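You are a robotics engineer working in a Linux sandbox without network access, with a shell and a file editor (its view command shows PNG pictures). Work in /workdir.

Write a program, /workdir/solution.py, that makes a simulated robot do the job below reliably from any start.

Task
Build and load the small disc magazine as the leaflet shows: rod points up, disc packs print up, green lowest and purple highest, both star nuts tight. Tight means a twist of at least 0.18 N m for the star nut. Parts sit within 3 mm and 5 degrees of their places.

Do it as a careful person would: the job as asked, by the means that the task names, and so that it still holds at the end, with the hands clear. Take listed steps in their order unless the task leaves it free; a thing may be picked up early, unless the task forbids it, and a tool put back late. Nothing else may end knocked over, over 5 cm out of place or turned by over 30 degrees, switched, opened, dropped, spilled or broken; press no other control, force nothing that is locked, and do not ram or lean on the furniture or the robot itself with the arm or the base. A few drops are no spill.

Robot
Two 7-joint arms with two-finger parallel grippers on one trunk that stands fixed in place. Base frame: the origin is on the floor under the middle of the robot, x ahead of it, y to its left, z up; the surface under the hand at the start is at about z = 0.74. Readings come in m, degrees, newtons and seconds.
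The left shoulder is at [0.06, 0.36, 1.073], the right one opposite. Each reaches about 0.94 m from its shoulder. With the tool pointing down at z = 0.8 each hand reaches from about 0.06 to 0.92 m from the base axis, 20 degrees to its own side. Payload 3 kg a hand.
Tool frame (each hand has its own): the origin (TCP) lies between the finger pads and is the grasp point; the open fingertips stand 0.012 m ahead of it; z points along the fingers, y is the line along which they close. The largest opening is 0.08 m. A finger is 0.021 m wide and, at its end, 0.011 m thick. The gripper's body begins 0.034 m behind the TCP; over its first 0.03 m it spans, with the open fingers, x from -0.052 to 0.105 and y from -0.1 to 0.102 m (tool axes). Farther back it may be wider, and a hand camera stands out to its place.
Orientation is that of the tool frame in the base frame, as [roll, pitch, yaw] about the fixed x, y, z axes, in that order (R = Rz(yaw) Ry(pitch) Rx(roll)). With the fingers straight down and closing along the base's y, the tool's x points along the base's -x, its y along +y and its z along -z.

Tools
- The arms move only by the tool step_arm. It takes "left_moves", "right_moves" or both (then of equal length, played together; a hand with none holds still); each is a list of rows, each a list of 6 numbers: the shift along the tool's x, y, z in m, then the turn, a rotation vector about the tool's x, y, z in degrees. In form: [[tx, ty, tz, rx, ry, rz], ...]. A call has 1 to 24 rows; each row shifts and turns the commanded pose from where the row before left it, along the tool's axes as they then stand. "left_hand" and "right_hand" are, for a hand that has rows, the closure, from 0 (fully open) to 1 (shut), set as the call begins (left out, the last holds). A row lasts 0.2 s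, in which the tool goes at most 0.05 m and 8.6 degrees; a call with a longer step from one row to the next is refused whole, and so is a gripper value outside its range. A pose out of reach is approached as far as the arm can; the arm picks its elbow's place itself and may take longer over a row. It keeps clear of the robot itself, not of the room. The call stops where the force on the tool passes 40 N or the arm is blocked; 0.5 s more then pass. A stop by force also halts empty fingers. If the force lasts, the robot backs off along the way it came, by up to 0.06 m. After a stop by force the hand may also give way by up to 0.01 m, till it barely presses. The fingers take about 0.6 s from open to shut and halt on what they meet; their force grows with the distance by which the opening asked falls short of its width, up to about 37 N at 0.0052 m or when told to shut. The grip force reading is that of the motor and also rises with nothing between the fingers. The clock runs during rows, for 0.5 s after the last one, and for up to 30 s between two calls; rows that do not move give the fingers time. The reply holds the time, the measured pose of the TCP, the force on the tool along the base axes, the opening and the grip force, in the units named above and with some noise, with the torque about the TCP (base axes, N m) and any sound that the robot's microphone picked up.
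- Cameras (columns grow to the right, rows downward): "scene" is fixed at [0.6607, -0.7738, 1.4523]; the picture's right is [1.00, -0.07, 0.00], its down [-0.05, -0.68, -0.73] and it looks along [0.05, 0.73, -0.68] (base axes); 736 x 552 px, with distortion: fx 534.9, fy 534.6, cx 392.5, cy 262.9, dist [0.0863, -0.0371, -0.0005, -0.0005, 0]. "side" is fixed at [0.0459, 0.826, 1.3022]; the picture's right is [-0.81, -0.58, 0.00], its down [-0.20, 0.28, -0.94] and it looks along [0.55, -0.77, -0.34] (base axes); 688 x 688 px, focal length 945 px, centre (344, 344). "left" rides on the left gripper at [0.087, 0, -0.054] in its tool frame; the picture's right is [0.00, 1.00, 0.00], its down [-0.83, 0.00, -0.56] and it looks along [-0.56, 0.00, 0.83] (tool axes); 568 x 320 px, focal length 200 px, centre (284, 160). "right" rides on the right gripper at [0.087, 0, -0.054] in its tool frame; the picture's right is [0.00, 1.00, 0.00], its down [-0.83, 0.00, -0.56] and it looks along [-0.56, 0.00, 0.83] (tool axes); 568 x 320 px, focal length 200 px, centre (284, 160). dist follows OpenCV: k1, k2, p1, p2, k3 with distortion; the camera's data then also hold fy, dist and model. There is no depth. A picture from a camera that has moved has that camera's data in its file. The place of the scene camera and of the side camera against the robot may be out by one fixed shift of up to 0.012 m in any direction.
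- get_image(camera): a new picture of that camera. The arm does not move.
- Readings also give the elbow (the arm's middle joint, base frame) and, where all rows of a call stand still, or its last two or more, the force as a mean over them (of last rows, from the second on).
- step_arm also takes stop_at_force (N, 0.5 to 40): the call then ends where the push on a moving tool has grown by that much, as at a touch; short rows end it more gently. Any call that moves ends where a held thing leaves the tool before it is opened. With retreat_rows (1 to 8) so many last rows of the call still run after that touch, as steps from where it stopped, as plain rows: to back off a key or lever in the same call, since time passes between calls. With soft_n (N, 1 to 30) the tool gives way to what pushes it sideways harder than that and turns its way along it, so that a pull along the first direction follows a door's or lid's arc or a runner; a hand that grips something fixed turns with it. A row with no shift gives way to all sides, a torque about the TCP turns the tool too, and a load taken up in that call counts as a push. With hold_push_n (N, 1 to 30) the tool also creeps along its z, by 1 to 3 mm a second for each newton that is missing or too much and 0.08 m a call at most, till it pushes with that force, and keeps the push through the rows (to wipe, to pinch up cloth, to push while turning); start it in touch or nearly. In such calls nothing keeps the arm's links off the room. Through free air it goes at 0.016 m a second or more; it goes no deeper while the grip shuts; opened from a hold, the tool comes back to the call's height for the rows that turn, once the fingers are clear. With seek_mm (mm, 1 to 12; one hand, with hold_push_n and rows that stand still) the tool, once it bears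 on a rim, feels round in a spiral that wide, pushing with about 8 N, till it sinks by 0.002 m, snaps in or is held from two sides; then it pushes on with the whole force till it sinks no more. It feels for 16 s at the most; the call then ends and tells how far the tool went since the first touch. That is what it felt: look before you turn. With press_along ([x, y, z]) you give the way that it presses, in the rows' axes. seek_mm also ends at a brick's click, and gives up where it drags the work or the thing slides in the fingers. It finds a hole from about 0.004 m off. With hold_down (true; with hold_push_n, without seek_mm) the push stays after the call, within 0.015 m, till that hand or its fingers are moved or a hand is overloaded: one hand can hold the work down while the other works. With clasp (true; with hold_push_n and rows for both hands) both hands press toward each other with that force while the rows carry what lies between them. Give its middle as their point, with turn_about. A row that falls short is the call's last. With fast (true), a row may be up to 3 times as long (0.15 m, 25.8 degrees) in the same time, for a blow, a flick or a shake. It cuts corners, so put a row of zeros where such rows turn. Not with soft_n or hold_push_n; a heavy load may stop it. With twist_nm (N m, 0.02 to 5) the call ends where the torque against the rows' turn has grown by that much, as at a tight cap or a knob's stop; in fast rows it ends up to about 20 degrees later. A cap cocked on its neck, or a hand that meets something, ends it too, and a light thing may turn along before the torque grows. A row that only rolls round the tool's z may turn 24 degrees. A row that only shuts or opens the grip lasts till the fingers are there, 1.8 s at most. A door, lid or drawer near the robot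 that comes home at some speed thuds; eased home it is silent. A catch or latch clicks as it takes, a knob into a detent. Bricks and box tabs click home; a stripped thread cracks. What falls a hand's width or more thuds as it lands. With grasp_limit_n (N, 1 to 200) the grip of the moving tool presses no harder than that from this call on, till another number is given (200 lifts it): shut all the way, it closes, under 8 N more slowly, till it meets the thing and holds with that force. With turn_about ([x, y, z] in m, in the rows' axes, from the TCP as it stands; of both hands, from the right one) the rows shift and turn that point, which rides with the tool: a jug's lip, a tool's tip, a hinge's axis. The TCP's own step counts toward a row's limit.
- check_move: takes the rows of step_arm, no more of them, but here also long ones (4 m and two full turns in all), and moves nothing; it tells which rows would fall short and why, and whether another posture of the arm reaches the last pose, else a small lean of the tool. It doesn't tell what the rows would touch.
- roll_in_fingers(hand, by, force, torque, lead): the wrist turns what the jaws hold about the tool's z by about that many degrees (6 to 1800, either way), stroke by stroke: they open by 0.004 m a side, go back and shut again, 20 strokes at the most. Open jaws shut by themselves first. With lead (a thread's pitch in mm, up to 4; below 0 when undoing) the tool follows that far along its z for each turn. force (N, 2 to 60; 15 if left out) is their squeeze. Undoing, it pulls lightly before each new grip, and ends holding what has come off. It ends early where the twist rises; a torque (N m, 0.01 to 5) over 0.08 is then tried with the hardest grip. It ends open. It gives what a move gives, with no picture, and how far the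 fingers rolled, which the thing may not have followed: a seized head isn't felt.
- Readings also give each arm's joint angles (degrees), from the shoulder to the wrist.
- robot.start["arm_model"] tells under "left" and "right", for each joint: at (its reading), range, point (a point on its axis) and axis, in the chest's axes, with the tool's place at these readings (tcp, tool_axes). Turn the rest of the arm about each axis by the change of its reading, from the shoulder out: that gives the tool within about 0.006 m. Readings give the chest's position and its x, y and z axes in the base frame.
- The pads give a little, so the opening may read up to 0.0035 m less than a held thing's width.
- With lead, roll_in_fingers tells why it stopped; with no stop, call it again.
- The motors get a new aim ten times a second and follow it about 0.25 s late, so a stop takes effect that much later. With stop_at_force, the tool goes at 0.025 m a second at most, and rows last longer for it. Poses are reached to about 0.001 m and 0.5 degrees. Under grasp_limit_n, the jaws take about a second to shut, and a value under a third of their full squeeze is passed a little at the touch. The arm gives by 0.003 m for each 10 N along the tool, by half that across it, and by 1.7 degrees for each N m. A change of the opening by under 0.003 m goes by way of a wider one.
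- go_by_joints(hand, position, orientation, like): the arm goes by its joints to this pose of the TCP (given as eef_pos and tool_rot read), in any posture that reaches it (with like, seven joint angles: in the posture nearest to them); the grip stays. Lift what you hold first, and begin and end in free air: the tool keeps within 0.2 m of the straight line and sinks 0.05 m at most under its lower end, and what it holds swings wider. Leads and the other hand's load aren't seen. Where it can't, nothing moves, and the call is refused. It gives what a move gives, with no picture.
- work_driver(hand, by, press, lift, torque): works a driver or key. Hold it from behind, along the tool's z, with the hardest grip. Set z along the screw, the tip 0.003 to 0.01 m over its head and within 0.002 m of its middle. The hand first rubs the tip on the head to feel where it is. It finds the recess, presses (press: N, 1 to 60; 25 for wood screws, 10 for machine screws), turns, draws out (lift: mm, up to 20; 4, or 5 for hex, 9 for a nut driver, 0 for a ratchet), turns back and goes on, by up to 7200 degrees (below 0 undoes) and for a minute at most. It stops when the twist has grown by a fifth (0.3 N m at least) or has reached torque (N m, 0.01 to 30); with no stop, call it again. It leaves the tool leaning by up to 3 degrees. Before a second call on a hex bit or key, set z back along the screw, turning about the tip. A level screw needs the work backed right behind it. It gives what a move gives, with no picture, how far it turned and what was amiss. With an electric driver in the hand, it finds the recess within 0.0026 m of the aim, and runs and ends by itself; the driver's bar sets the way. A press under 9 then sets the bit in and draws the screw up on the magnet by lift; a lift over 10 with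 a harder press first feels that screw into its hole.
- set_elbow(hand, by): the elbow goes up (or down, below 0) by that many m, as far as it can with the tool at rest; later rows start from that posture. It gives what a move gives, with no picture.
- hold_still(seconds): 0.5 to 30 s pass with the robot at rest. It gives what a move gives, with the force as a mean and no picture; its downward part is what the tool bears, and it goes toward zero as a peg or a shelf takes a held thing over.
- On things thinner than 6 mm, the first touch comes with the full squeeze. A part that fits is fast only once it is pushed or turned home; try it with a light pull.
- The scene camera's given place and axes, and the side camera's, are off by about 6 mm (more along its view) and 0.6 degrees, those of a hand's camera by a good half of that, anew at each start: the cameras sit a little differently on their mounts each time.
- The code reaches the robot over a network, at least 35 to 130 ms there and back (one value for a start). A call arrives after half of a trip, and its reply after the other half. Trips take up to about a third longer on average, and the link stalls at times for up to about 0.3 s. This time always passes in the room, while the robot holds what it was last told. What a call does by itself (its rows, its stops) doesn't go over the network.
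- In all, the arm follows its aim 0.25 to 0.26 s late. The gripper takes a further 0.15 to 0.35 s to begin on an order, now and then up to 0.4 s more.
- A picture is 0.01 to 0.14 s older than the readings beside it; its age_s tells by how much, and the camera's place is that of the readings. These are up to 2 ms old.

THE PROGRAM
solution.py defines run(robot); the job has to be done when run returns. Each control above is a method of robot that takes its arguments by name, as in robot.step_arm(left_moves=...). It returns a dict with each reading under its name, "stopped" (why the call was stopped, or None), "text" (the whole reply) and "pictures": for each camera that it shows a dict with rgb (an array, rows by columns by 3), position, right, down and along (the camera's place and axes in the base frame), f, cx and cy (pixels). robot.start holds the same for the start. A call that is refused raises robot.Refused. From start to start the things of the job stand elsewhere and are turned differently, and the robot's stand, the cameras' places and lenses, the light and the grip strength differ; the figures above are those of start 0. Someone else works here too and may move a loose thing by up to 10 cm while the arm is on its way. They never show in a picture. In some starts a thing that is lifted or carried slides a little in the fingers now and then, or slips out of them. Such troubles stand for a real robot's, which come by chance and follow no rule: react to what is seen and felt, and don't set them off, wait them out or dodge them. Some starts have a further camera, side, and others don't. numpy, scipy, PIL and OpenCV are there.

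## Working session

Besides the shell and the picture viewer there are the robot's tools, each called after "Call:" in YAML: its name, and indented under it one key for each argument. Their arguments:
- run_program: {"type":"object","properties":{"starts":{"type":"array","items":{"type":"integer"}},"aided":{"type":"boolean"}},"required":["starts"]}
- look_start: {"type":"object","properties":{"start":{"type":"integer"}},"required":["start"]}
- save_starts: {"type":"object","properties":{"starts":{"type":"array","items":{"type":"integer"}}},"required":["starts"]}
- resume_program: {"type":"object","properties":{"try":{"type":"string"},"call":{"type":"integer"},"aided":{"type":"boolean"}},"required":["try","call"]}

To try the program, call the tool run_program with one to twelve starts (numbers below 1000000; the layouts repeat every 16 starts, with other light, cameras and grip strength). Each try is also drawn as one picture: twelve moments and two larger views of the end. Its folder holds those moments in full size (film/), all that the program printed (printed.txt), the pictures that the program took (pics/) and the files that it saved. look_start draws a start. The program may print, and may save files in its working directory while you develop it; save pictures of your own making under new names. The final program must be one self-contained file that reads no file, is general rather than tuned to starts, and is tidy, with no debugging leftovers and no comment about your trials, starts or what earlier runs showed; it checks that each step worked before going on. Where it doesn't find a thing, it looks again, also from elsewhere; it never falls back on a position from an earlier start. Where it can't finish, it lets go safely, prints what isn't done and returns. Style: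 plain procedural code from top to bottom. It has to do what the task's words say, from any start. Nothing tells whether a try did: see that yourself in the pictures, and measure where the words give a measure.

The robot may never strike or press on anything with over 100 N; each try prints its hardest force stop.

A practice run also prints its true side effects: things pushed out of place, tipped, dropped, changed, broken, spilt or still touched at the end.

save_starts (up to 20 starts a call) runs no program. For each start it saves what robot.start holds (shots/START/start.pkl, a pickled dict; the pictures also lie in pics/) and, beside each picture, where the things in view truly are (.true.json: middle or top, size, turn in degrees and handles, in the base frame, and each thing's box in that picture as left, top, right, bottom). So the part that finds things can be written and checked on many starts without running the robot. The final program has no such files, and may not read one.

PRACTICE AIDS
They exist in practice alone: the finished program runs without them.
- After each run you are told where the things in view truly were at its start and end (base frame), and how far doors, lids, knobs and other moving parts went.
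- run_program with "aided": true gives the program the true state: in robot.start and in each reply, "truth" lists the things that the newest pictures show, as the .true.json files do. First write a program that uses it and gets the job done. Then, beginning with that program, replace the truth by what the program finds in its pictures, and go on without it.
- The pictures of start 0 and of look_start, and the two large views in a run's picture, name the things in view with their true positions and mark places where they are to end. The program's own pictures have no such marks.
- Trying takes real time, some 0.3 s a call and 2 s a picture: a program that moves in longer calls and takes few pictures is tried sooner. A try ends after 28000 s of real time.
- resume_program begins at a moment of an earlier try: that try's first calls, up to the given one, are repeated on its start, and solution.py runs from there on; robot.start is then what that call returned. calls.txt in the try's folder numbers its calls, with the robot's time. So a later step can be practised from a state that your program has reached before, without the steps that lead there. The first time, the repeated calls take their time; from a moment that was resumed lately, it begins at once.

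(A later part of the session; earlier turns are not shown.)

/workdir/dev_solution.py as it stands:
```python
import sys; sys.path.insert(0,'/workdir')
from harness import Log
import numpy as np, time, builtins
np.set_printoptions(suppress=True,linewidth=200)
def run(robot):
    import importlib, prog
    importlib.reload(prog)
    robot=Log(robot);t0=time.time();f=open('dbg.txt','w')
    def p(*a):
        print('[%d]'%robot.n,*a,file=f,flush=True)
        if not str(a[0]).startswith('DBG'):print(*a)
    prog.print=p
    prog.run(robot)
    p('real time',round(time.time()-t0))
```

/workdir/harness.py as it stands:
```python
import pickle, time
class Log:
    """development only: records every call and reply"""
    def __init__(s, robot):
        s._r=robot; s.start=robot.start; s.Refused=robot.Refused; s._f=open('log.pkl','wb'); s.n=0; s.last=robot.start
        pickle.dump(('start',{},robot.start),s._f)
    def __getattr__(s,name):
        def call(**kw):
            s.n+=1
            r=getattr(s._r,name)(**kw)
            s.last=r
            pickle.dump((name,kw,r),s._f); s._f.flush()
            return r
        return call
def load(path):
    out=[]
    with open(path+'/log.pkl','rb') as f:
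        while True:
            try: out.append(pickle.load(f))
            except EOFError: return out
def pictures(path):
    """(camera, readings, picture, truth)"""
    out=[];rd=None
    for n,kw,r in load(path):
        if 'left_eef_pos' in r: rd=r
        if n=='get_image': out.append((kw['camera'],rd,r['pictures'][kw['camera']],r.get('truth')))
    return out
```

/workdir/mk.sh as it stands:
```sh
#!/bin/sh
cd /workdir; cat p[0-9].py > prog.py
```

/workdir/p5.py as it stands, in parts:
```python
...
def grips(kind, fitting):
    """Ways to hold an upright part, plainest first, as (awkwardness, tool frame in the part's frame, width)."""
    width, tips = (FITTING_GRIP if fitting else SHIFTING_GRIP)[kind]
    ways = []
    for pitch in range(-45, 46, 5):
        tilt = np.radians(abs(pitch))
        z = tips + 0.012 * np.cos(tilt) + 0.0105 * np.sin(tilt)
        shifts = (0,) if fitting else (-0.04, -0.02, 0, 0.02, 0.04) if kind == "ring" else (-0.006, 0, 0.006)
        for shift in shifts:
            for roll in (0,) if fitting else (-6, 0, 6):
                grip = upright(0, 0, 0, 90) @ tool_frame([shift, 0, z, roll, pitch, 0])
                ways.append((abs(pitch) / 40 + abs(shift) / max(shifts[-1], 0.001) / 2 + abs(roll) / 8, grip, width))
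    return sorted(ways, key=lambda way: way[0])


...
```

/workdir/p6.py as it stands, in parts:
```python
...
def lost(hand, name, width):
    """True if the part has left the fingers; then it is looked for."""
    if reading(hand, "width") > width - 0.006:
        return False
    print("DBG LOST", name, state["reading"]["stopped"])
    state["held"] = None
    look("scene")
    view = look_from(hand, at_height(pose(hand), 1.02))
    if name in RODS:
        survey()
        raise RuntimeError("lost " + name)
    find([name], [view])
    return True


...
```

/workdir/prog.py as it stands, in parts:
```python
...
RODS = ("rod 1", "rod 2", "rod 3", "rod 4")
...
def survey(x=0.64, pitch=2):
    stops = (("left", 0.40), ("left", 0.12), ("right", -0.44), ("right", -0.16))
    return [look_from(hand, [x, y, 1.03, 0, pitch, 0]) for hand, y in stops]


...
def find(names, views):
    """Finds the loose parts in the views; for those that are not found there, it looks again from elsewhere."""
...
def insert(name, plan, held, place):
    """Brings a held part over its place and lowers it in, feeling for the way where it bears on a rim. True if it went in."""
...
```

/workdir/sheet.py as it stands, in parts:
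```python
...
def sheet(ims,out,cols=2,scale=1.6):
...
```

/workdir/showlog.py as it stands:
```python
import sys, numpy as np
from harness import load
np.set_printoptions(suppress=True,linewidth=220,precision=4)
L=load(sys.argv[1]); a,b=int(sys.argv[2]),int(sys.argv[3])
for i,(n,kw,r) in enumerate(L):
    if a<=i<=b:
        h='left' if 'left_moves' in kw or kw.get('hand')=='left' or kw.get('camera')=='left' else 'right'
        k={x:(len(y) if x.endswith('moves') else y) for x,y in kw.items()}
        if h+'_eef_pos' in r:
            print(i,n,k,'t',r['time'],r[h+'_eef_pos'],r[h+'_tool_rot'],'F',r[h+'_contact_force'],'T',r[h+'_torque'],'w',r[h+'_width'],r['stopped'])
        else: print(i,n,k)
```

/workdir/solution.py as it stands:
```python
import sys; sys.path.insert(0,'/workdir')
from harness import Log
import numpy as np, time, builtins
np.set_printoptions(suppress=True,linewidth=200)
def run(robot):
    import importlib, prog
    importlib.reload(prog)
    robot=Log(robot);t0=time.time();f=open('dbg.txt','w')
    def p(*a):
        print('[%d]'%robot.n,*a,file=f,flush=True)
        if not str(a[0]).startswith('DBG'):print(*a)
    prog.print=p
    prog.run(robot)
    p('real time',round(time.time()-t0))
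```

```bash
cd /workdir && python showlog.py runs/017_start25 303 325 | cut -c1-260; ls runs/017_start25/pics | tail -60 | grep png | tr '\n' ' '; cat sheet.py
```

```text
303 step_arm {'right_moves': 1, 'right_hand': 1.0} t 457.8 [0.739, -0.5298, 0.7588] [-179.8, -0.3, -150.1] F [0.0, 0.5, 0.2] T [0.04, -0.03, -0.02] w 0.0484 None
304 step_arm {'right_moves': 3} t 459.0 [0.7388, -0.5299, 0.779] [-179.8, -0.3, -150.1] F [0.5, -0.4, 0.1] T [-0.01, 0.01, -0.01] w 0.0484 None
305 step_arm {'right_moves': 7} t 461.1 [0.7386, -0.5318, 0.9305] [-179.8, -0.3, -150.1] F [0.5, 1.2, -0.5] T [-0.02, -0.01, 0.03] w 0.0484 None
306 get_image {'camera': 'right'}
307 step_arm {'right_moves': 13} t 464.8 [0.7296, -0.1299, 0.9308] [-179.8, 0.0, -100.1] F [-0.7, 0.4, -0.2] T [0.02, -0.03, 0.02] w 0.0 stopped in row 13 (right hand): the held thing left the tool; the commanded pose is now the measured one
308 get_image {'camera': 'scene'}
309 step_arm {'right_moves': 5, 'right_hand': 0.0} t 466.5 [0.7294, -0.1293, 1.0204] [-179.8, 0.1, -100.0] F [-0.7, 0.0, 0.2] T [-0.02, -0.01, 0.01] w 0.08 None
310 get_image {'camera': 'right'}
311 step_arm {'right_moves': 6, 'right_hand': 0.0} t 471.4 [0.7361, -0.2276, 0.9304] [179.9, 20.0, -90.3] F [0.5, -0.4, 0.6] T [-0.04, -0.01, 0.0] w 0.08 None
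312 get_image {'camera': 'right'}
313 step_arm {'right_moves': 5, 'right_hand': 0.0} t 473.3 [0.7366, -0.2261, 1.0192] [179.9, 20.0, -89.9] F [-0.2, 0.1, -0.3] T [0.01, 0.0, -0.02] w 0.08 None
314 get_image {'camera': 'right'}
315 step_arm {'right_moves': 14} t 476.9 [0.4993, -0.4188, 1.0528] [-180.0, 0.2, 179.6] F [0.0, -0.1, -1.3] T [-0.01, 0.03, -0.02] w 0.08 None
316 step_arm {'left_moves': 6, 'left_hand': 0.0} t 478.7 [0.6402, 0.4021, 1.03] [-180.0, -1.7, 179.9] F [-0.5, 0.5, 0.4] T [0.0, -0.01, 0.01] w 0.0798 None
317 get_image {'camera': 'left'}
318 step_arm {'left_moves': 10, 'left_hand': 0.0} t 482.2 [0.6385, 0.1188, 1.0295] [-180.0, -2.4, -179.9] F [0.8, -0.3, -0.4] T [0.0, 0.03, 0.01] w 0.0798 None
319 get_image {'camera': 'left'}
320 step_arm {'left_moves': 9} t 485.4 [0.5015, 0.42, 1.0496] [-180.0, 0.1, 179.8] F [0.1, -0.1, -1.1] T [-0.03, -0.02, 0.02] w 0.0798 None
321 step_arm {'right_moves': 6, 'right_hand': 0.0} t 487.2 [0.6387, -0.4402, 1.0273] [179.9, -2.1, 179.8] F [0.2, 0.6, -0.4] T [-0.03, -0.01, 0.01] w 0.08 None
322 get_image {'camera': 'right'}
323 step_arm {'right_moves': 10, 'right_hand': 0.0} t 489.9 [0.6399, -0.1603, 1.0318] [179.9, -2.0, -179.8] F [-0.9, 1.1, 0.3] T [0.03, 0.0, -0.04] w 0.08 None
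324 get_image {'camera': 'right'}
325 step_arm {'right_moves': 16, 'right_hand': 0.0} t 497.0 [0.7397, -0.2286, 0.9281] [-179.8, 19.9, -90.2] F [0.8, 0.2, -0.8] T [-0.01, 0.01, 0.01] w 0.08 None
385_right.png 387_right.png 390_left.png 392_left.png 395_right.png 397_right.png 400_right.png 402_right.png 405_left.png 407_left.png 410_right.png 412_right.png 415_right.png 417_right.png 420_left.png 422_left.png 425_right.png 427_right.png 430_right.png 432_right.png 435_left.png 437_left.png 440_right.png 442_right.png 445_right.png 447_right.png 450_left.png 452_left.png 455_right.png 457_right.png import sys,pickle,numpy as np,cv2
def sheet(ims,out,cols=2,scale=1.6):
    ims=[cv2.resize(i,None,fx=scale,fy=scale,interpolation=cv2.INTER_CUBIC) for i in ims]
    h=max(i.shape[0] for i in ims);w=max(i.shape[1] for i in ims)
    rows=(len(ims)+cols-1)//cols
    W=np.zeros((rows*h,cols*w,3),np.uint8)
    for k,i in enumerate(ims):
        W[k//cols*h:k//cols*h+i.shape[0],k%cols*w:k%cols*w+i.shape[1]]=i
    cv2.imwrite(out,W[...,::-1])
```

```bash
cd /workdir && cat > pp.py <<'E'
import sys,numpy as np
from harness import load
from sheet import sheet
L=load(sys.argv[1]); ims=[]
for a in sys.argv[4:]:
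    n,kw,r=L[int(a)]; ims.append(r['pictures'][kw['camera']]['rgb'])
sheet(ims,'v/a.png',int(sys.argv[2]),float(sys.argv[3]))
E
python pp.py runs/017_start25 2 1.5 306 310 312 324
```

```text
(no output)
```

View /workdir/v/a.png

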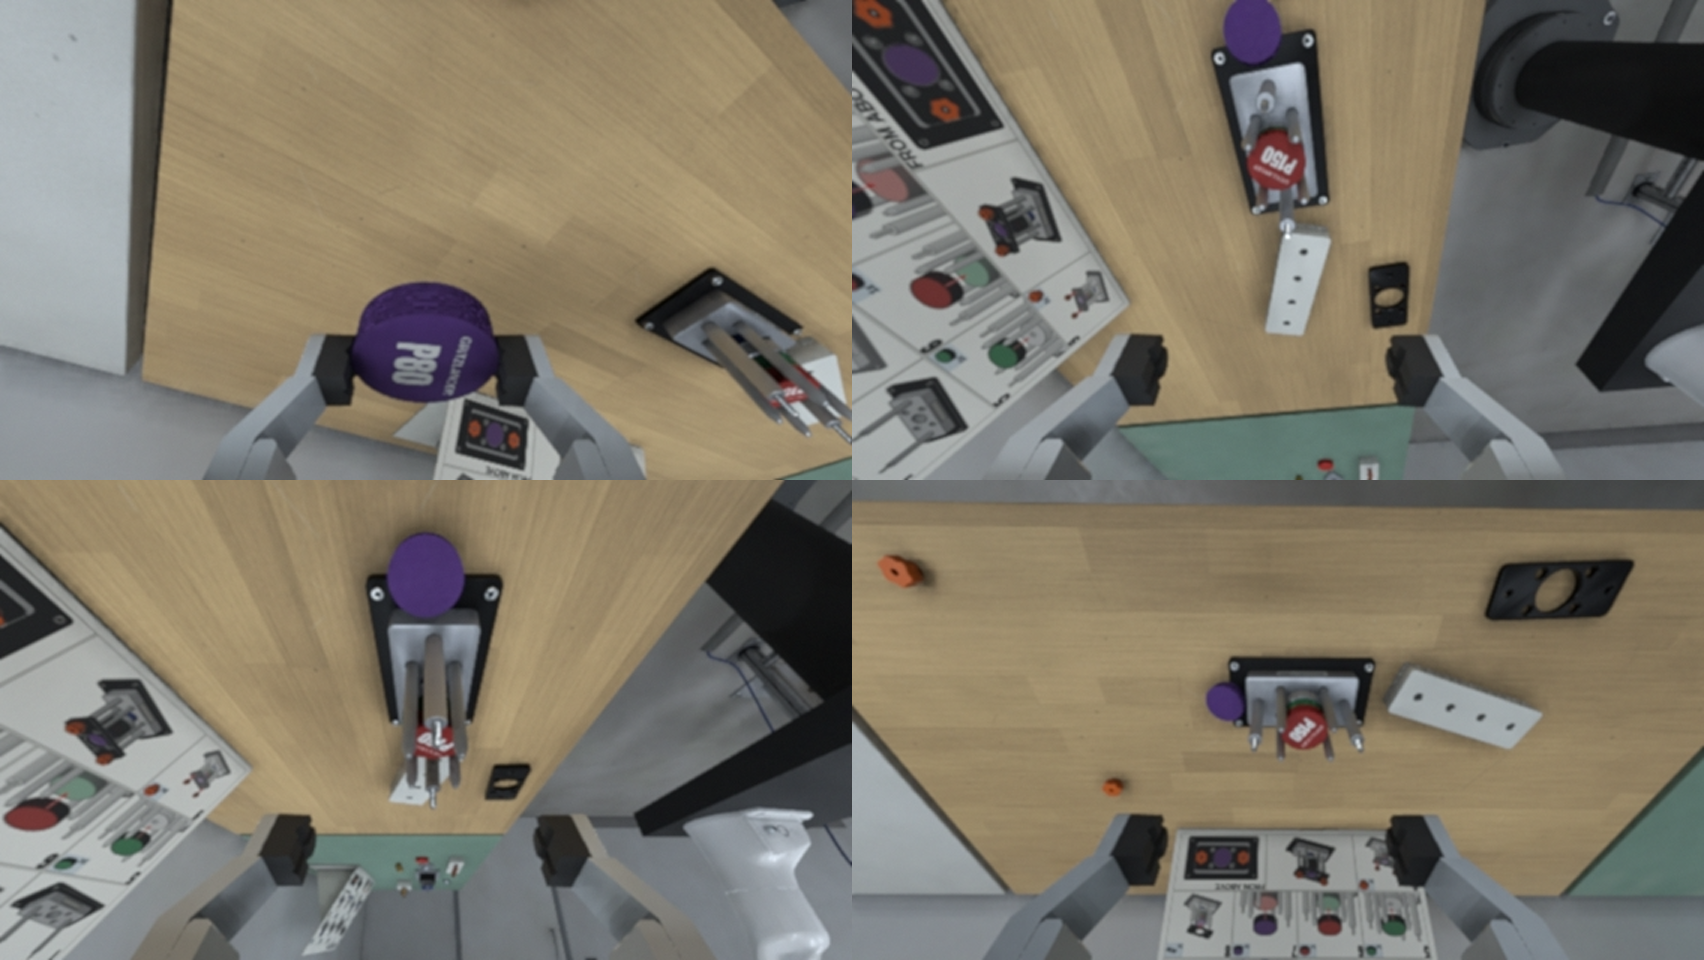

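```bash
cd /workdir && cat > slides.py <<'E'
import sys,numpy as np
from harness import load
from scipy.spatial.transform import Rotation as R
np.set_printoptions(suppress=True,linewidth=200,precision=1)
for p in sys.argv[1:]:
    L=load(p); rd=None; last={}
    print(p)
    out=[]
    for i,(n,kw,r) in enumerate(L):
        if 'left_eef_pos' in r: rd=r
        if n=='get_image' and kw['camera'] in('left','right') and r.get('truth'):
            h=kw['camera']
            if rd[h+'_grasp_force']<10 or rd[h+'_width']<0.003: last[h]=None; continue
            T=np.array(rd[h+'_eef_pos']);M=R.from_euler('xyz',rd[h+'_tool_rot'],degrees=True).as_matrix()
            c=[(np.linalg.norm(np.array(t['middle'])-T),t) for t in r['truth'] if 'middle' in t]
            d,t=min(c,key=lambda x:x[0])
            loc=(np.array(t['middle'])-T)@M*1000
            out.append('%d %s %s'%(i,t['name'][:8],loc))
    for k in range(0,len(out),4): print('  |  '.join(out[k:k+4]))
E
python slides.py runs/016_start3 runs/017_start*; python - <<'E'
import sys; sys.path.insert(0,'/workdir')
from harness import load
L=load('/workdir/runs/017_start25')
print([t for t in L[312][2]['truth'] if 'coarse' in t['name']])
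print([t for t in L[306][2]['truth'] if 'coarse' in t['name']])
print(L[307][2]['text'][-600:])
E
```

```text
runs/016_start3
[{'name': 'coarse disc pack', 'centre': [0.736, -0.225, 0.754], 'size': [0.05, 0.05, 0.015], 'yaw': -42.0, 'tilt': 163, 'foot_top_z': [0.737, 0.772]}]
[{'name': 'coarse disc pack', 'centre': [0.739, -0.532, 0.919], 'size': [0.05, 0.05, 0.015], 'yaw': 22.0, 'tilt': 0, 'foot_top_z': [0.911, 0.926]}]
os: [0.7296, -0.1299, 0.9308]
right_tool_rot: [-179.8, 0.0, -100.1]
right_contact_force: [-0.7, 0.4, -0.2]
right_mean force: [0.06, 0.77, 0.13]
right_torque: [0.02, -0.03, 0.02]
right_width: 0.0
right_grasp_force: 18.1
right_joint angles: [8.3, 37.0, 13.4, 87.0, -9.6, 57.1, -55.6]
right_elbow: [0.3085, -0.3062, 1.279]
right joints allow a turn about the tool's z of: [190.0, -170.0]
chest position: [-0.0, 0.0, 1.073]
chest axes: [[1.0, 0.0, 0.0], [0.0, 1.0, 0.0], [0.0, 0.0, 1.0]]
heard: thud
stopped in row 13 (right hand): the held thing left the tool; the commanded pose is now the measured oneTraceback (most recent call last):
  File "/workdir/slides.py", line 16, in <module>
    d,t=min(c,key=lambda x:x[0])
        ~~~^^^^^^^^^^^^^^^^^^^^^
ValueError: min() iterable argument is empty
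```

```bash
cd /workdir && sed -i "s/'middle'/'centre'/g; s/out.append('%d %s %s'%(i,t\['name'\]\[:8\],loc))/out.append('%d %s %s t%s'%(i,t['name'][:8],loc,t.get('tilt')))/" slides.py && python slides.py runs/016_start3 runs/017_start*
```

```text
runs/016_start3
55 lift cyl [-1.2 -0.5 25.4] t0  |  62 lift cyl [-1.2  0.4 25.6] t0  |  81 lift pla [-0.1 -0.  11.2] t0  |  88 lift pla [ 0.1 -0.6 10.8] t0
114 guide ro [ 0.1  0.2 36. ] t0  |  117 guide ro [-0.5 -0.1 36.5] t1  |  137 guide ro [-7.7  0.2 38.7] t0  |  140 guide ro [-6.5 -0.2 37.8] t0
164 guide ro [ 0.4  0.1 36.5] t0  |  167 guide ro [-0.2  0.1 36.7] t0  |  192 guide ro [ 5.9  0.4 38.3] t0  |  195 guide ro [ 5.6 -0.2 38.3] t0
218 fine dis [-0.4 -0.5 10.4] t0  |  221 fine dis [ 0.1  0.1 10.7] t0  |  244 medium d [ 0.3  0.  11.6] t0  |  247 medium d [-0.2 -0.  11.4] t0
270 coarse d [ 2.4  0.3 11.7] t0  |  273 coarse d [ 2.1  0.1 11.3] t0  |  295 ring pla [ 5.7 -0.4 11.8] t0  |  298 ring pla [ 5.8  0.1 12.1] t0
327 star nut [0.9 0.2 9.9] t0  |  330 star nut [0.6 0.3 9.7] t0  |  352 star nut [-0.6 -0.4  9.4] t0  |  355 star nut [0.  0.3 9.8] t0
runs/017_start17
100 lift cyl [ 2.1 -0.4 26.3] t0  |  103 lift cyl [ 1.8  0.4 26.6] t0  |  137 lift pla [ 0.6  0.8 10.1] t0  |  142 lift pla [-0.2  0.4  9.7] t0
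165 guide ro [-0.1 -0.2 36.3] t0  |  168 guide ro [ 0.2  0.  36.5] t0  |  193 guide ro [ 0.1  0.  36.9] t0  |  196 guide ro [-0.  -0.2 37.4] t0
222 guide ro [-0.3  0.3 36.4] t0  |  225 guide ro [-0.4  0.2 36.6] t0  |  243 guide ro [-0.2  0.4 36.8] t0  |  246 guide ro [-1.  -0.1 37.1] t0
269 fine dis [-0.3  0.5 11.1] t0  |  272 fine dis [-0.8  0.7 11. ] t0  |  294 medium d [ 0.1 -0.6 10. ] t0  |  297 medium d [-0.4 -0.8 10.5] t0
318 coarse d [-0.8 -0.7 11.9] t0  |  321 coarse d [-0.4 -0.5 11.1] t0  |  345 ring pla [ 6.8  0.5 11.5] t0  |  348 ring pla [ 7.1 -0.1 11.8] t0
368 star nut [-0.4  0.3 11.1] t0  |  371 star nut [-0.3  0.2 10.5] t0  |  397 star nut [ 5.2  0.4 12.4] t0  |  400 star nut [ 4.8 -0.4 12.3] t0
runs/017_start21
65 lift cyl [-0.4 -0.4 25.6] t1  |  70 lift cyl [-0.7 -0.1 25.7] t0  |  97 lift pla [ 0.8 -0.1  8.7] t0  |  103 lift pla [ 0.4 -0.3  8.8] t0
121 guide ro [-0.   0.7 36.8] t0  |  124 guide ro [ 0.9 -0.3 36.9] t0  |  149 guide ro [ 0.7 -0.3 36.9] t0  |  152 guide ro [ 0.4  0.3 37. ] t0
176 guide ro [ 5.8 -0.2 37.9] t0  |  179 guide ro [ 6.  -0.5 37.1] t0  |  200 guide ro [10.2  0.  37.3] t0  |  203 guide ro [10.8  0.  37.6] t0
225 fine dis [ 0.4 -0.1  9.9] t0  |  228 fine dis [-0.2  0.4 10.4] t0  |  252 medium d [-0.6  0.4 10.8] t0  |  255 medium d [-0.4  0.2 11.1] t0
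280 coarse d [ 5.5 -0.1 13.5] t0  |  283 coarse d [ 4.8 -0.3 13.7] t0  |  302 ring pla [ 2.7 -0.3 10.2] t0  |  305 ring pla [ 2.4 -0.   9.9] t0
327 star nut [-0.1 -0.2 10.7] t0  |  330 star nut [ 0.4  0.1 10.4] t0  |  356 star nut [ 0.1 -0.2 10.9] t0  |  359 star nut [ 0.3  0.4 11.3] t0
runs/017_start24
61 lift cyl [ 0.3 -0.4 26.1] t0  |  64 lift cyl [ 0.1 -0.4 26.4] t0  |  88 lift pla [-0.4  0.3 10.7] t0  |  93 lift pla [-0.1  0.6 10.1] t0
117 guide ro [ 1.3  0.  36.3] t0  |  120 guide ro [ 1.4 -0.1 36.2] t0  |  139 guide ro [-9.9 -0.4 37.1] t0  |  142 guide ro [-10.2   0.1  36.7] t0
159 guide ro [ 6.5 -0.1 39.2] t0  |  162 guide ro [ 7.5  0.4 38.5] t0  |  180 guide ro [13.5  0.2 36.7] t0  |  183 guide ro [13.6  0.1 36.8] t0
216 fine dis [ 0.6 -0.4 10.6] t0  |  219 fine dis [ 0.6 -0.5 10.3] t0  |  240 medium d [ 0.9  0.3 10.7] t0  |  243 medium d [ 1.  -0.2 10.9] t0
265 coarse d [ 4.5 -0.7 12.1] t0  |  268 coarse d [ 4.2 -0.1 13. ] t0  |  290 ring pla [ 2.  -0.1 11.6] t0  |  293 ring pla [ 2.3  0.3 11.2] t0
313 star nut [ 3.8  0.2 12. ] t0  |  316 star nut [ 3.8  0.1 12.4] t0
runs/017_start25
92 lift cyl [-0.2 -0.3 25.2] t0  |  96 lift cyl [-0.5  0.7 25.2] t0  |  123 lift pla [-0.4  0.6 10.7] t0  |  127 lift pla [-1.2  0.2 10.7] t0
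147 guide ro [ 0.   0.4 37.8] t0  |  150 guide ro [-1.3  0.5 38.6] t0  |  171 guide ro [ 3.4  0.2 38.6] t0  |  174 guide ro [ 3.1 -0.6 37.8] t0
201 guide ro [10.1  0.6 38.2] t0  |  204 guide ro [ 9.9  0.3 38.5] t0  |  224 guide ro [ 9.9  0.8 38.1] t0  |  227 guide ro [10.1  0.2 38.7] t0
257 fine dis [-1.   0.4 10.4] t0  |  260 fine dis [-1.4  0.1  9.7] t0  |  281 medium d [ 0.2  0.4 10.5] t0  |  284 medium d [-0.4 -0.5 10.5] t0
306 coarse d [-0.3 -0.3 11.5] t0
```

```bash
cd /workdir && python - <<'E'
s=open('p5.py').read()
s=s.replace('for pitch in range(-45, 46, 5):','for pitch in [0] if fitting and kind == "nut" else range(-45, 46, 5):')
open('p5.py','w').write(s)
s=open('p6.py').read()
s=s.replace('''    if name in RODS:
        survey()
        raise RuntimeError("lost " + name)
    find([name], [view])
    return True
''','''    survey()
    raise RuntimeError("lost " + name)
''')
open('p6.py','w').write(s)
E
./mk.sh; cp dev_solution.py solution.py
```

```text
(no output)
```

Call:
run_program:
  starts: [32,34,36,38,39,42,43,44,45,46,47,41]
  aided: true

```text
start 32: the program ran to its end; ended at 144 s after 80 calls; force stops 0; side effects: none; picture: runs/018_start32/film.png
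truly, at the start (base frame, m): lift cylinder middle [0.653, 0.13, 0.764], turned 120.0 degrees; lift plate middle [0.643, 0.06, 0.747], turned -76.0 degrees; guide rod middle [0.795, 0.247, 0.801], turned -53.0 degrees; guide rod middle [0.822, 0.21, 0.801], turned -53.0 degrees; guide rod middle [0.85, 0.173, 0.801], turned -53.0 degrees; guide rod middle [0.878, 0.137, 0.801], turned -53.0 degrees; fine disc pack middle [0.66, -0.192, 0.747], turned -25.0 degrees; medium disc pack middle [0.787, -0.256, 0.747], turned -148.0 degrees; coarse disc pack middle [0.693, -0.297, 0.747], turned -18.0 degrees; ring plate middle [0.756, -0.41, 0.745], turned 160.0 degrees; star nut middle [0.747, -0.152, 0.749], turned -12.0 degrees; star nut middle [0.867, -0.063, 0.749], turned -118.0 degrees; rod block middle [0.836, 0.192, 0.754], turned -53.0 degrees
truly, at the end (base frame, m): lift cylinder middle [0.563, 0.173, 0.753], turned -117.0 degrees; lift plate middle [0.643, 0.06, 0.747], turned -76.0 degrees; guide rod middle [0.795, 0.247, 0.801], turned -53.0 degrees; guide rod middle [0.822, 0.21, 0.801], turned -53.0 degrees; guide rod middle [0.85, 0.173, 0.801], turned -53.0 degrees; guide rod middle [0.878, 0.137, 0.801], turned -53.0 degrees; fine disc pack middle [0.66, -0.192, 0.747], turned -25.0 degrees; medium disc pack middle [0.787, -0.256, 0.747], turned -148.0 degrees; coarse disc pack middle [0.693, -0.297, 0.747], turned -18.0 degrees; ring plate middle [0.756, -0.41, 0.745], turned 160.0 degrees; star nut middle [0.747, -0.152, 0.749], turned -12.0 degrees; star nut middle [0.57, 0.0, 0.749], turned 136.0 degrees
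Not finished: lost cylinder
real time 222

start 34: the program ran to its end; ended at 290 s after 188 calls; force stops 0; side effects: none; picture: runs/018_start34/film.png
truly, at the start (base frame, m): lift cylinder middle [0.564, 0.291, 0.764], turned 27.0 degrees; lift plate middle [0.689, 0.35, 0.747], turned 100.0 degrees; guide rod middle [0.797, 0.382, 0.801], turned -84.0 degrees; guide rod middle [0.802, 0.336, 0.801], turned -84.0 degrees; guide rod middle [0.806, 0.29, 0.801], turned -84.0 degrees; guide rod middle [0.811, 0.244, 0.801], turned -84.0 degrees; fine disc pack middle [0.667, -0.045, 0.747], turned -142.0 degrees; medium disc pack middle [0.644, 0.115, 0.747], turned -62.0 degrees; coarse disc pack middle [0.861, -0.24, 0.747], turned -141.0 degrees; ring plate middle [0.657, -0.346, 0.745], turned -109.0 degrees; star nut middle [0.716, 0.248, 0.749], turned 51.0 degrees; star nut middle [0.603, 0.044, 0.749], turned 131.0 degrees
truly, at the end (base frame, m): lift cylinder middle [0.73, 0.07, 0.772], turned 16.0 degrees; lift plate middle [0.73, 0.07, 0.792], turned 78.0 degrees; guide rod middle [0.712, 0.095, 0.801], turned -165.0 degrees; guide rod middle [0.807, 0.349, 0.813], turned -79.0 degrees; guide rod middle [0.748, 0.044, 0.801], turned -125.0 degrees; guide rod middle [0.748, 0.095, 0.801], turned -95.0 degrees; fine disc pack middle [0.667, -0.045, 0.747], turned -142.0 degrees; medium disc pack middle [0.644, 0.115, 0.747], turned -62.0 degrees; coarse disc pack middle [0.861, -0.24, 0.747], turned -141.0 degrees; ring plate middle [0.657, -0.346, 0.745], turned -109.0 degrees; star nut middle [0.716, 0.248, 0.749], turned 51.0 degrees; star nut middle [0.603, 0.044, 0.749], turned 131.0 degrees; rod block middle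 [0.804, 0.313, 0.754], turned -84.0 degrees
Not finished: lost rod 3
real time 370

start 36: the program ran to its end; ended at 340 s after 146 calls; force stops 0; side effects: none; picture: runs/018_start36/film.png
truly, at the start (base frame, m): lift cylinder middle [0.599, -0.017, 0.764], turned 139.0 degrees; lift plate middle [0.805, 0.005, 0.747], turned 128.0 degrees; guide rod middle [0.702, 0.355, 0.801], turned -82.0 degrees; guide rod middle [0.709, 0.309, 0.801], turned -82.0 degrees; guide rod middle [0.716, 0.264, 0.801], turned -82.0 degrees; guide rod middle [0.722, 0.218, 0.801], turned -82.0 degrees; fine disc pack middle [0.648, -0.104, 0.747], turned 100.0 degrees; medium disc pack middle [0.654, 0.125, 0.747], turned 71.0 degrees; coarse disc pack middle [0.627, -0.232, 0.747], turned -11.0 degrees; ring plate middle [0.806, -0.177, 0.745], turned 101.0 degrees; star nut middle [0.9, 0.094, 0.749], turned 54.0 degrees; star nut middle [0.797, 0.079, 0.749], turned -143.0 degrees; rod block middle [0.712, 0.286, 0.754], turned -82.0 degrees
truly, at the end (base frame, m): lift cylinder middle [0.73, 0.07, 0.772], turned 156.0 degrees; lift plate middle [0.805, 0.005, 0.747], turned 128.0 degrees; guide rod middle [0.702, 0.355, 0.801], turned -82.0 degrees; guide rod middle [0.709, 0.309, 0.801], turned -82.0 degrees; guide rod middle [0.716, 0.264, 0.801], turned -82.0 degrees; guide rod middle [0.722, 0.218, 0.801], turned -82.0 degrees; fine disc pack middle [0.648, -0.104, 0.747], turned 100.0 degrees; medium disc pack middle [0.654, 0.125, 0.747], turned 71.0 degrees; coarse disc pack middle [0.627, -0.232, 0.747], turned -11.0 degrees; ring plate middle [0.806, -0.177, 0.745], turned 101.0 degrees; star nut middle [0.9, 0.094, 0.749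], turned 54.0 degrees; star nut middle [0.57, 0.059, 0.749], turned 128.0 degrees; rod block middle [0.712, 0.286, 0.754], turned -82.0 degrees
Not finished: no way was found to reach the plate
real time 470

start 38: the program ran to its end; ended at 873 s after 382 calls; force stops 0; side effects: none; picture: runs/018_start38/film.png
truly, at the start (base frame, m): lift cylinder middle [0.764, 0.232, 0.764], turned 173.0 degrees; lift plate middle [0.717, 0.138, 0.747], turned 137.0 degrees; guide rod middle [0.855, 0.226, 0.801], turned -97.0 degrees; guide rod middle [0.85, 0.181, 0.801], turned -97.0 degrees; guide rod middle [0.845, 0.135, 0.801], turned -97.0 degrees; guide rod middle [0.839, 0.089, 0.801], turned -97.0 degrees; fine disc pack middle [0.738, -0.33, 0.747], turned 120.0 degrees; medium disc pack middle [0.664, -0.306, 0.747], turned -90.0 degrees; coarse disc pack middle [0.722, -0.422, 0.747], turned 60.0 degrees; ring plate middle [0.654, -0.138, 0.745], turned -64.0 degrees; star nut middle [0.811, -0.142, 0.749], turned -73.0 degrees; star nut middle [0.752, -0.166, 0.749], turned 88.0 degrees; rod block middle [0.847, 0.158, 0.754], turned -97.0 degrees
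truly, at the end (base frame, m): lift cylinder middle [0.73, -0.03, 0.772], turned 158.0 degrees; lift plate middle [0.73, -0.03, 0.792], turned 137.0 degrees; guide rod middle [0.748, -0.005, 0.801], turned -130.0 degrees; guide rod middle [0.748, -0.056, 0.801], turned -44.0 degrees; guide rod middle [0.712, -0.005, 0.801], turned 145.0 degrees; guide rod middle [0.712, -0.055, 0.801], turned -115.0 degrees; fine disc pack middle [0.731, -0.029, 0.806], turned 154.0 degrees; medium disc pack middle [0.729, -0.031, 0.821], turned -60.0 degrees; coarse disc pack middle [0.731, -0.029, 0.836], turned 101.0 degrees; ring plate middle [0.731, -0.03, 0.85], turned -90.0 degrees; star nut middle [0.73, 0.022, 0.864], turned -132.0 degrees; star nut middle [0.73, -0.082, 0.864], turned 51.0 degrees
The magazine is built and loaded.
real time 869

start 39: the program ran to its end; ended at 899 s after 394 calls; force stops 0; side effects: none; picture: runs/018_start39/film.png
truly, at the start (base frame, m): lift cylinder middle [0.798, -0.074, 0.764], turned -152.0 degrees; lift plate middle [0.718, 0.069, 0.747], turned -56.0 degrees; guide rod middle [0.84, 0.168, 0.801], turned -97.0 degrees; guide rod middle [0.834, 0.123, 0.801], turned -97.0 degrees; guide rod middle [0.828, 0.077, 0.801], turned -97.0 degrees; guide rod middle [0.822, 0.031, 0.801], turned -97.0 degrees; fine disc pack middle [0.634, -0.084, 0.747], turned 1.0 degrees; medium disc pack middle [0.839, -0.342, 0.747], turned -14.0 degrees; coarse disc pack middle [0.612, -0.314, 0.747], turned 24.0 degrees; ring plate middle [0.671, -0.539, 0.745], turned 139.0 degrees; star nut middle [0.693, -0.346, 0.749], turned 53.0 degrees; star nut middle [0.791, -0.415, 0.749], turned 50.0 degrees;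 rod block middle [0.831, 0.1, 0.754], turned -97.0 degrees
truly, at the end (base frame, m): lift cylinder middle [0.73, -0.13, 0.772], turned -77.0 degrees; lift plate middle [0.73, -0.13, 0.792], turned -10.0 degrees; guide rod middle [0.712, -0.105, 0.801], turned -116.0 degrees; guide rod middle [0.748, -0.104, 0.801], turned -69.0 degrees; guide rod middle [0.712, -0.155, 0.801], turned -85.0 degrees; guide rod middle [0.748, -0.155, 0.801], turned -45.0 degrees; fine disc pack middle [0.731, -0.129, 0.806], turned 66.0 degrees; medium disc pack middle [0.732, -0.13, 0.821], turned 21.0 degrees; coarse disc pack middle [0.731, -0.13, 0.836], turned 54.0 degrees; ring plate middle [0.731, -0.13, 0.85], turned -90.0 degrees; star nut middle [0.73, -0.078, 0.864], turned 58.0 degrees; star nut middle [0.73, -0.182, 0.864], turned 46.0 degrees
The magazine is built and loaded.
real time 939

start 42: the program ran to its end; ended at 301 s after 193 calls; force stops 0; side effects: none; picture: runs/018_start42/film.png
truly, at the start (base frame, m): lift cylinder middle [0.865, 0.229, 0.764], turned -98.0 degrees; lift plate middle [0.663, 0.319, 0.747], turned 59.0 degrees; guide rod middle [0.799, 0.311, 0.801], turned -91.0 degrees; guide rod middle [0.799, 0.265, 0.801], turned -91.0 degrees; guide rod middle [0.798, 0.219, 0.801], turned -91.0 degrees; guide rod middle [0.797, 0.173, 0.801], turned -91.0 degrees; fine disc pack middle [0.773, -0.236, 0.747], turned -36.0 degrees; medium disc pack middle [0.603, 0.1, 0.747], turned 126.0 degrees; coarse disc pack middle [0.598, -0.433, 0.747], turned 131.0 degrees; ring plate middle [0.662, -0.137, 0.745], turned 97.0 degrees; star nut middle [0.633, -0.025, 0.749], turned -115.0 degrees; star nut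 middle [0.848, -0.241, 0.749], turned -56.0 degrees; rod block middle [0.798, 0.242, 0.754], turned -91.0 degrees
truly, at the end (base frame, m): lift cylinder middle [0.73, 0.019, 0.772], turned -170.0 degrees; lift plate middle [0.73, 0.019, 0.792], turned 46.0 degrees; guide rod middle [0.799, 0.311, 0.801], turned -91.0 degrees; guide rod middle [0.68, 0.302, 0.745], turned 149.0 degrees; guide rod middle [0.748, 0.045, 0.801], turned -105.0 degrees; guide rod middle [0.797, 0.173, 0.801], turned -91.0 degrees; fine disc pack middle [0.773, -0.236, 0.747], turned -36.0 degrees; medium disc pack middle [0.603, 0.1, 0.747], turned 126.0 degrees; coarse disc pack middle [0.598, -0.433, 0.747], turned 131.0 degrees; ring plate middle [0.662, -0.137, 0.745], turned 97.0 degrees; star nut middle [0.633, -0.025, 0.749], turned -115.0 degrees; star nut middle [0.569, 0.015, 0.749], turned -6.0 degrees
Not finished: lost rod 3
real time 374

start 43: the program ran to its end; ended at 730 s after 395 calls; force stops 0; side effects: none; picture: runs/018_start43/film.png
truly, at the start (base frame, m): lift cylinder middle [0.638, 0.148, 0.764], turned 107.0 degrees; lift plate middle [0.599, 0.285, 0.747], turned -155.0 degrees; guide rod middle [0.827, 0.272, 0.801], turned -120.0 degrees; guide rod middle [0.804, 0.232, 0.801], turned -120.0 degrees; guide rod middle [0.781, 0.192, 0.801], turned -120.0 degrees; guide rod middle [0.758, 0.152, 0.801], turned -120.0 degrees; fine disc pack middle [0.862, -0.334, 0.747], turned -34.0 degrees; medium disc pack middle [0.753, -0.118, 0.747], turned 8.0 degrees; coarse disc pack middle [0.598, -0.009, 0.747], turned -39.0 degrees; ring plate middle [0.886, -0.111, 0.745], turned 61.0 degrees; star nut middle [0.807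, 0.06, 0.749], turned -164.0 degrees; star nut middle [0.88, 0.062, 0.749], turned -149.0 degrees; rod block middle [0.793, 0.212, 0.754], turned -120.0 degrees
truly, at the end (base frame, m): lift cylinder middle [0.73, 0.02, 0.772], turned 104.0 degrees; lift plate middle [0.73, 0.019, 0.792], turned -165.0 degrees; guide rod middle [0.748, -0.006, 0.801], turned -160.0 degrees; guide rod middle [0.748, 0.045, 0.801], turned -135.0 degrees; guide rod middle [0.712, -0.006, 0.801], turned -110.0 degrees; guide rod middle [0.712, 0.045, 0.801], turned 170.0 degrees; fine disc pack middle [0.73, 0.021, 0.806], turned 26.0 degrees; medium disc pack middle [0.73, 0.019, 0.821], turned 18.0 degrees; coarse disc pack middle [0.73, 0.02, 0.836], turned -23.0 degrees; ring plate middle [0.73, 0.019, 0.85], turned 90.0 degrees; star nut middle [0.73, -0.032, 0.864], turned -82.0 degrees; star nut middle [0.946, 0.109, 0.749], turned -148.0 degrees
Not finished: no way was found to reach the nut
real time 786

start 44: the program ran to its end; ended at 344 s after 221 calls; force stops 0; side effects: none; picture: runs/018_start44/film.png
truly, at the start (base frame, m): lift cylinder middle [0.65, 0.045, 0.764], turned -61.0 degrees; lift plate middle [0.833, 0.183, 0.747], turned 163.0 degrees; guide rod middle [0.72, 0.23, 0.801], turned -91.0 degrees; guide rod middle [0.719, 0.184, 0.801], turned -91.0 degrees; guide rod middle [0.718, 0.138, 0.801], turned -91.0 degrees; guide rod middle [0.717, 0.092, 0.801], turned -91.0 degrees; fine disc pack middle [0.607, -0.192, 0.747], turned 1.0 degrees; medium disc pack middle [0.588, 0.12, 0.747], turned 38.0 degrees; coarse disc pack middle [0.726, -0.166, 0.747], turned 168.0 degrees; ring plate middle [0.728,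 -0.243, 0.745], turned -179.0 degrees; star nut middle [0.706, -0.368, 0.749], turned -19.0 degrees; star nut middle [0.85, -0.228, 0.749], turned -121.0 degrees; rod block middle [0.718, 0.161, 0.754], turned -91.0 degrees
truly, at the end (base frame, m): lift cylinder middle [0.73, -0.03, 0.772], turned -17.0 degrees; lift plate middle [0.73, -0.03, 0.792], turned 108.0 degrees; guide rod middle [0.748, -0.004, 0.801], turned -110.0 degrees; guide rod middle [0.712, -0.004, 0.801], turned -160.0 degrees; guide rod middle [0.775, 0.153, 0.762], turned -27.0 degrees; guide rod middle [0.748, -0.056, 0.801], turned -60.0 degrees; fine disc pack middle [0.607, -0.192, 0.747], turned 1.0 degrees; medium disc pack middle [0.588, 0.12, 0.747], turned 38.0 degrees; coarse disc pack middle [0.726, -0.166, 0.747], turned 168.0 degrees; ring plate middle [0.728, -0.243, 0.745], turned -179.0 degrees; star nut middle [0.706, -0.368, 0.749], turned -19.0 degrees; star nut middle [0.571, 0.002, 0.749], turned -51.0 degrees; rod block middle [0.718, 0.161, 0.754], turned -91.0 degrees
Not finished: lost rod 2
real time 419

start 45: the program ran to its end; ended at 928 s after 403 calls; force stops 0; side effects: none; picture: runs/018_start45/film.png
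truly, at the start (base frame, m): lift cylinder middle [0.776, -0.183, 0.764], turned -20.0 degrees; lift plate middle [0.565, 0.045, 0.747], turned 103.0 degrees; guide rod middle [0.865, 0.274, 0.801], turned -121.0 degrees; guide rod middle [0.841, 0.235, 0.801], turned -121.0 degrees; guide rod middle [0.817, 0.195, 0.801], turned -121.0 degrees; guide rod middle [0.793, 0.156, 0.801], turned -121.0 degrees; fine disc pack middle [0.913, -0.154, 0.747], turned -57.0 degrees; medium disc pack middle [0.667, 0.098, 0.747], turned 18.0 degrees; coarse disc pack middle [0.686, -0.434, 0.747], turned -174.0 degrees; ring plate middle [0.644, -0.151, 0.745], turned -84.0 degrees; star nut middle [0.874, 0.038, 0.749], turned 24.0 degrees; star nut middle [0.815, -0.315, 0.749], turned -172.0 degrees; rod block middle [0.829, 0.215, 0.754], turned -121.0 degrees
truly, at the end (base frame, m): lift cylinder middle [0.73, -0.031, 0.772], turned -15.0 degrees; lift plate middle [0.73, -0.031, 0.792], turned 85.0 degrees; guide rod middle [0.712, -0.056, 0.801], turned -145.0 degrees; guide rod middle [0.712, -0.005, 0.801], turned 154.0 degrees; guide rod middle [0.748, -0.056, 0.801], turned -169.0 degrees; guide rod middle [0.748, -0.005, 0.801], turned -134.0 degrees; fine disc pack middle [0.73, -0.03, 0.806], turned -103.0 degrees; medium disc pack middle [0.73, -0.03, 0.821], turned 8.0 degrees; coarse disc pack middle [0.73, -0.03, 0.836], turned -134.0 degrees; ring plate middle [0.73, -0.03, 0.85], turned -90.0 degrees; star nut middle [0.73, -0.082, 0.864], turned 95.0 degrees; star nut middle [0.73, 0.022, 0.864], turned -170.0 degrees
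The magazine is built and loaded.
real time 936

start 46: the program ran to its end; ended at 915 s after 410 calls; force stops 0; side effects: none; picture: runs/018_start46/film.png
truly, at the start (base frame, m): lift cylinder middle [0.596, 0.069, 0.764], turned 6.0 degrees; lift plate middle [0.585, 0.133, 0.747], turned 172.0 degrees; guide rod middle [0.808, 0.332, 0.801], turned -77.0 degrees; guide rod middle [0.819, 0.287, 0.801], turned -77.0 degrees; guide rod middle [0.829, 0.242, 0.801], turned -77.0 degrees; guide rod middle [0.84, 0.197, 0.801], turned -77.0 degrees; fine disc pack middle [0.608, -0.149, 0.747], turned 88.0 degrees; medium disc pack middle [0.813, 0.032, 0.747], turned -176.0 degrees; coarse disc pack middle [0.622, 0.006, 0.747], turned -89.0 degrees; ring plate middle [0.748, -0.217, 0.745], turned 10.0 degrees; star nut middle [0.624, -0.254, 0.749], turned -120.0 degrees; star nut middle [0.818, -0.099, 0.749], turned -42.0 degrees; vane block middle [0.635, 0.99, 0.75], turned -90.0 degrees
truly, at the end (base frame, m): lift cylinder middle [0.73, 0.019, 0.772], turned 14.0 degrees; lift plate middle [0.73, 0.019, 0.792], turned 177.0 degrees; guide rod middle [0.748, 0.045, 0.801], turned -100.0 degrees; guide rod middle [0.748, -0.006, 0.801], turned -116.0 degrees; guide rod middle [0.712, 0.045, 0.801], turned -155.0 degrees; guide rod middle [0.712, -0.006, 0.801], turned -110.0 degrees; fine disc pack middle [0.73, 0.019, 0.806], turned 98.0 degrees; medium disc pack middle [0.73, 0.018, 0.821], turned 104.0 degrees; coarse disc pack middle [0.731, 0.02, 0.836], turned -38.0 degrees; ring plate middle [0.731, 0.02, 0.85], turned 90.0 degrees; star nut middle [0.73, 0.072, 0.864], turned -116.0 degrees; star nut middle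 [0.73, -0.032, 0.864], turned 33.0 degrees
The magazine is built and loaded.
real time 924

start 47: the program ran to its end; ended at 965 s after 418 calls; force stops 0; side effects: none; picture: runs/018_start47/film.png
truly, at the start (base frame, m): lift cylinder middle [0.942, 0.304, 0.764], turned 125.0 degrees; lift plate middle [0.589, 0.289, 0.747], turned -140.0 degrees; guide rod middle [0.805, 0.376, 0.801], turned -92.0 degrees; guide rod middle [0.803, 0.33, 0.801], turned -92.0 degrees; guide rod middle [0.801, 0.284, 0.801], turned -92.0 degrees; guide rod middle [0.8, 0.238, 0.801], turned -92.0 degrees; fine disc pack middle [0.586, -0.24, 0.747], turned 61.0 degrees; medium disc pack middle [0.932, -0.226, 0.747], turned 172.0 degrees; coarse disc pack middle [0.745, -0.353, 0.747], turned 94.0 degrees; ring plate middle [0.772, -0.159, 0.745], turned -67.0 degrees; star nut middle [0.809, 0.025, 0.749], turned -65.0 degrees; star nut middle [0.606, -0.006, 0.749], turned 163.0 degrees; rod block middle [0.802, 0.307, 0.754], turned -92.0 degrees
truly, at the end (base frame, m): lift cylinder middle [0.73, 0.07, 0.772], turned 165.0 degrees; lift plate middle [0.731, 0.069, 0.792], turned -150.0 degrees; guide rod middle [0.712, 0.095, 0.801], turned 179.0 degrees; guide rod middle [0.748, 0.095, 0.801], turned -110.0 degrees; guide rod middle [0.748, 0.044, 0.801], turned -130.0 degrees; guide rod middle [0.712, 0.044, 0.801], turned -89.0 degrees; fine disc pack middle [0.731, 0.07, 0.806], turned 76.0 degrees; medium disc pack middle [0.73, 0.069, 0.821], turned 113.0 degrees; coarse disc pack middle [0.73, 0.07, 0.836], turned 134.0 degrees; ring plate middle [0.731, 0.07, 0.85], turned -90.0 degrees; star nut middle [0.73, 0.018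, 0.864], turned -147.0 degrees; star nut middle [0.73, 0.122, 0.864], turned -166.0 degrees; rod block middle [0.802, 0.307, 0.754], turned -92.0 degrees
The magazine is built and loaded.
real time 991

start 41: the program ran to its end; ended at 578 s after 401 calls; force stops 0; side effects: none; picture: runs/018_start41/film.png
truly, at the start (base frame, m): lift cylinder middle [0.693, 0.234, 0.764], turned 72.0 degrees; lift plate middle [0.594, -0.036, 0.747], turned 134.0 degrees; guide rod middle [0.763, 0.144, 0.801], turned -108.0 degrees; guide rod middle [0.749, 0.1, 0.801], turned -108.0 degrees; guide rod middle [0.735, 0.056, 0.801], turned -108.0 degrees; guide rod middle [0.721, 0.013, 0.801], turned -108.0 degrees; fine disc pack middle [0.675, -0.268, 0.747], turned -133.0 degrees; medium disc pack middle [0.801, -0.396, 0.747], turned -76.0 degrees; coarse disc pack middle [0.74, -0.529, 0.747], turned 22.0 degrees; ring plate middle [0.858, -0.166, 0.745], turned 118.0 degrees; star nut middle [0.892, -0.414, 0.749], turned 178.0 degrees; star nut middle [0.589, -0.543, 0.749], turned -34.0 degrees; rod block middle [0.742, 0.078, 0.754], turned -108.0 degrees
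truly, at the end (base frame, m): lift cylinder middle [0.73, -0.13, 0.772], turned 45.0 degrees; lift plate middle [0.731, -0.13, 0.792], turned 127.0 degrees; guide rod middle [0.712, -0.155, 0.801], turned -84.0 degrees; guide rod middle [0.712, -0.105, 0.801], turned -95.0 degrees; guide rod middle [0.748, -0.155, 0.801], turned -110.0 degrees; guide rod middle [0.748, -0.105, 0.801], turned -90.0 degrees; fine disc pack middle [0.73, -0.129, 0.806], turned -113.0 degrees; medium disc pack middle [0.729, -0.131, 0.821], turned -37.0 degrees; coarse disc pack middle [0.732, -0.369, 0.747], turned 40.0 degrees; ring plate middle [0.604, 0.134, 0.745], turned 91.0 degrees; star nut middle [0.57, -0.12, 0.749], turned -130.0 degrees; star nut middle [0.589, -0.543, 0.749], turned -34.0 degrees
Not finished: lost purple
real time 614
```

```bash
cd /workdir; grep -e LOST -e touched -e "Not fin" runs/018_start*/dbg.txt | cut -c1-250
```

```text
runs/018_start32/dbg.txt:[66] DBG LOST cylinder stopped in row 1 (right hand): the held thing left the tool; the commanded pose is now the measured one
runs/018_start32/dbg.txt:[79] Not finished: lost cylinder
runs/018_start34/dbg.txt:[175] DBG LOST rod 3 None
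runs/018_start34/dbg.txt:[187] Not finished: lost rod 3
runs/018_start36/dbg.txt:[93] DBG touched on the way down [ 0.00058956 -0.00203142  0.006259    0.1         0.4        -0.2       ] stopped in row 7 (right hand): the force on the tool changed by as much as was asked; the commanded pose now lies on t
runs/018_start36/dbg.txt:[102] DBG touched on the way down [-0.0004149  -0.00063023  0.02699129  0.1         0.1        -0.1       ] stopped in row 4 (right hand): the force on the tool changed by as much as was asked; the commanded pose now lies on 
runs/018_start36/dbg.txt:[113] DBG touched on the way down [ 0.00077387 -0.00170816  0.004259    0.1         0.6         0.        ] stopped in row 7 (right hand): the force on the tool changed by as much as was asked; the commanded pose now lies on 
runs/018_start36/dbg.txt:[123] DBG touched on the way down [-0.00003634  0.00050616  0.02669129  0.          0.1        -0.1       ] stopped in row 4 (right hand): the force on the tool changed by as much as was asked; the commanded pose now lies on 
runs/018_start36/dbg.txt:[132] DBG touched on the way down [-0.00037319 -0.00051264  0.012559    0.          0.1         0.        ] stopped in row 7 (right hand): the force on the tool changed by as much as was asked; the commanded pose now lies on 
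runs/018_start36/dbg.txt:[143] DBG touched on the way down [-0.00015135 -0.0001148   0.009259    0.          0.3         0.        ] stopped in row 7 (right hand): the force on the tool changed by as much as was asked; the commanded pose now lies on 
runs/018_start36/dbg.txt:[143] Not finished: no way was found to reach the plate
runs/018_start41/dbg.txt:[49] DBG touched on the way down [-0.00070935  0.00079488  0.001759   -0.1         0.         -0.33064777] stopped in row 7 (right hand): the force on the tool changed by as much as was asked; the commanded pose now lies on t
runs/018_start41/dbg.txt:[61] DBG touched on the way down [-0.00032136  0.00127782  0.001759   -0.3        -0.1        -0.27751533] stopped in row 7 (right hand): the force on the tool changed by as much as was asked; the commanded pose now lies on t
runs/018_start41/dbg.txt:[74] DBG touched on the way down [ 0.00019708  0.00119363  0.001859   -0.1        -0.3        -0.17484507] stopped in row 7 (right hand): the force on the tool changed by as much as was asked; the commanded pose now lies on t
runs/018_start41/dbg.txt:[387] DBG LOST purple stopped in row 10 (right hand): the held thing left the tool; the commanded pose is now the measured one
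runs/018_start41/dbg.txt:[400] Not finished: lost purple
runs/018_start42/dbg.txt:[180] DBG LOST rod 3 stopped in row 1 (left hand): the held thing left the tool; the commanded pose is now the measured one
runs/018_start42/dbg.txt:[192] Not finished: lost rod 3
runs/018_start43/dbg.txt:[394] Not finished: no way was found to reach the nut
runs/018_start44/dbg.txt:[208] DBG LOST rod 2 None
runs/018_start44/dbg.txt:[220] Not finished: lost rod 2
runs/018_start47/dbg.txt:[64] DBG touched on the way down [-0.00023039  0.00150844  0.004659    0.          0.3         0.2       ] stopped in row 7 (left hand): the force on the tool changed by as much as was asked; the commanded pose now lies on th
runs/018_start47/dbg.txt:[74] DBG touched on the way down [0.00040657 0.00116416 0.002059   0.         0.3        0.1       ] stopped in row 7 (left hand): the force on the tool changed by as much as was asked; the commanded pose now lies on the row'
runs/018_start47/dbg.txt:[85] DBG touched on the way down [-0.00064192  0.00082173  0.007159    0.          0.4         0.1       ] stopped in row 7 (left hand): the force on the tool changed by as much as was asked; the commanded pose now lies on th
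```

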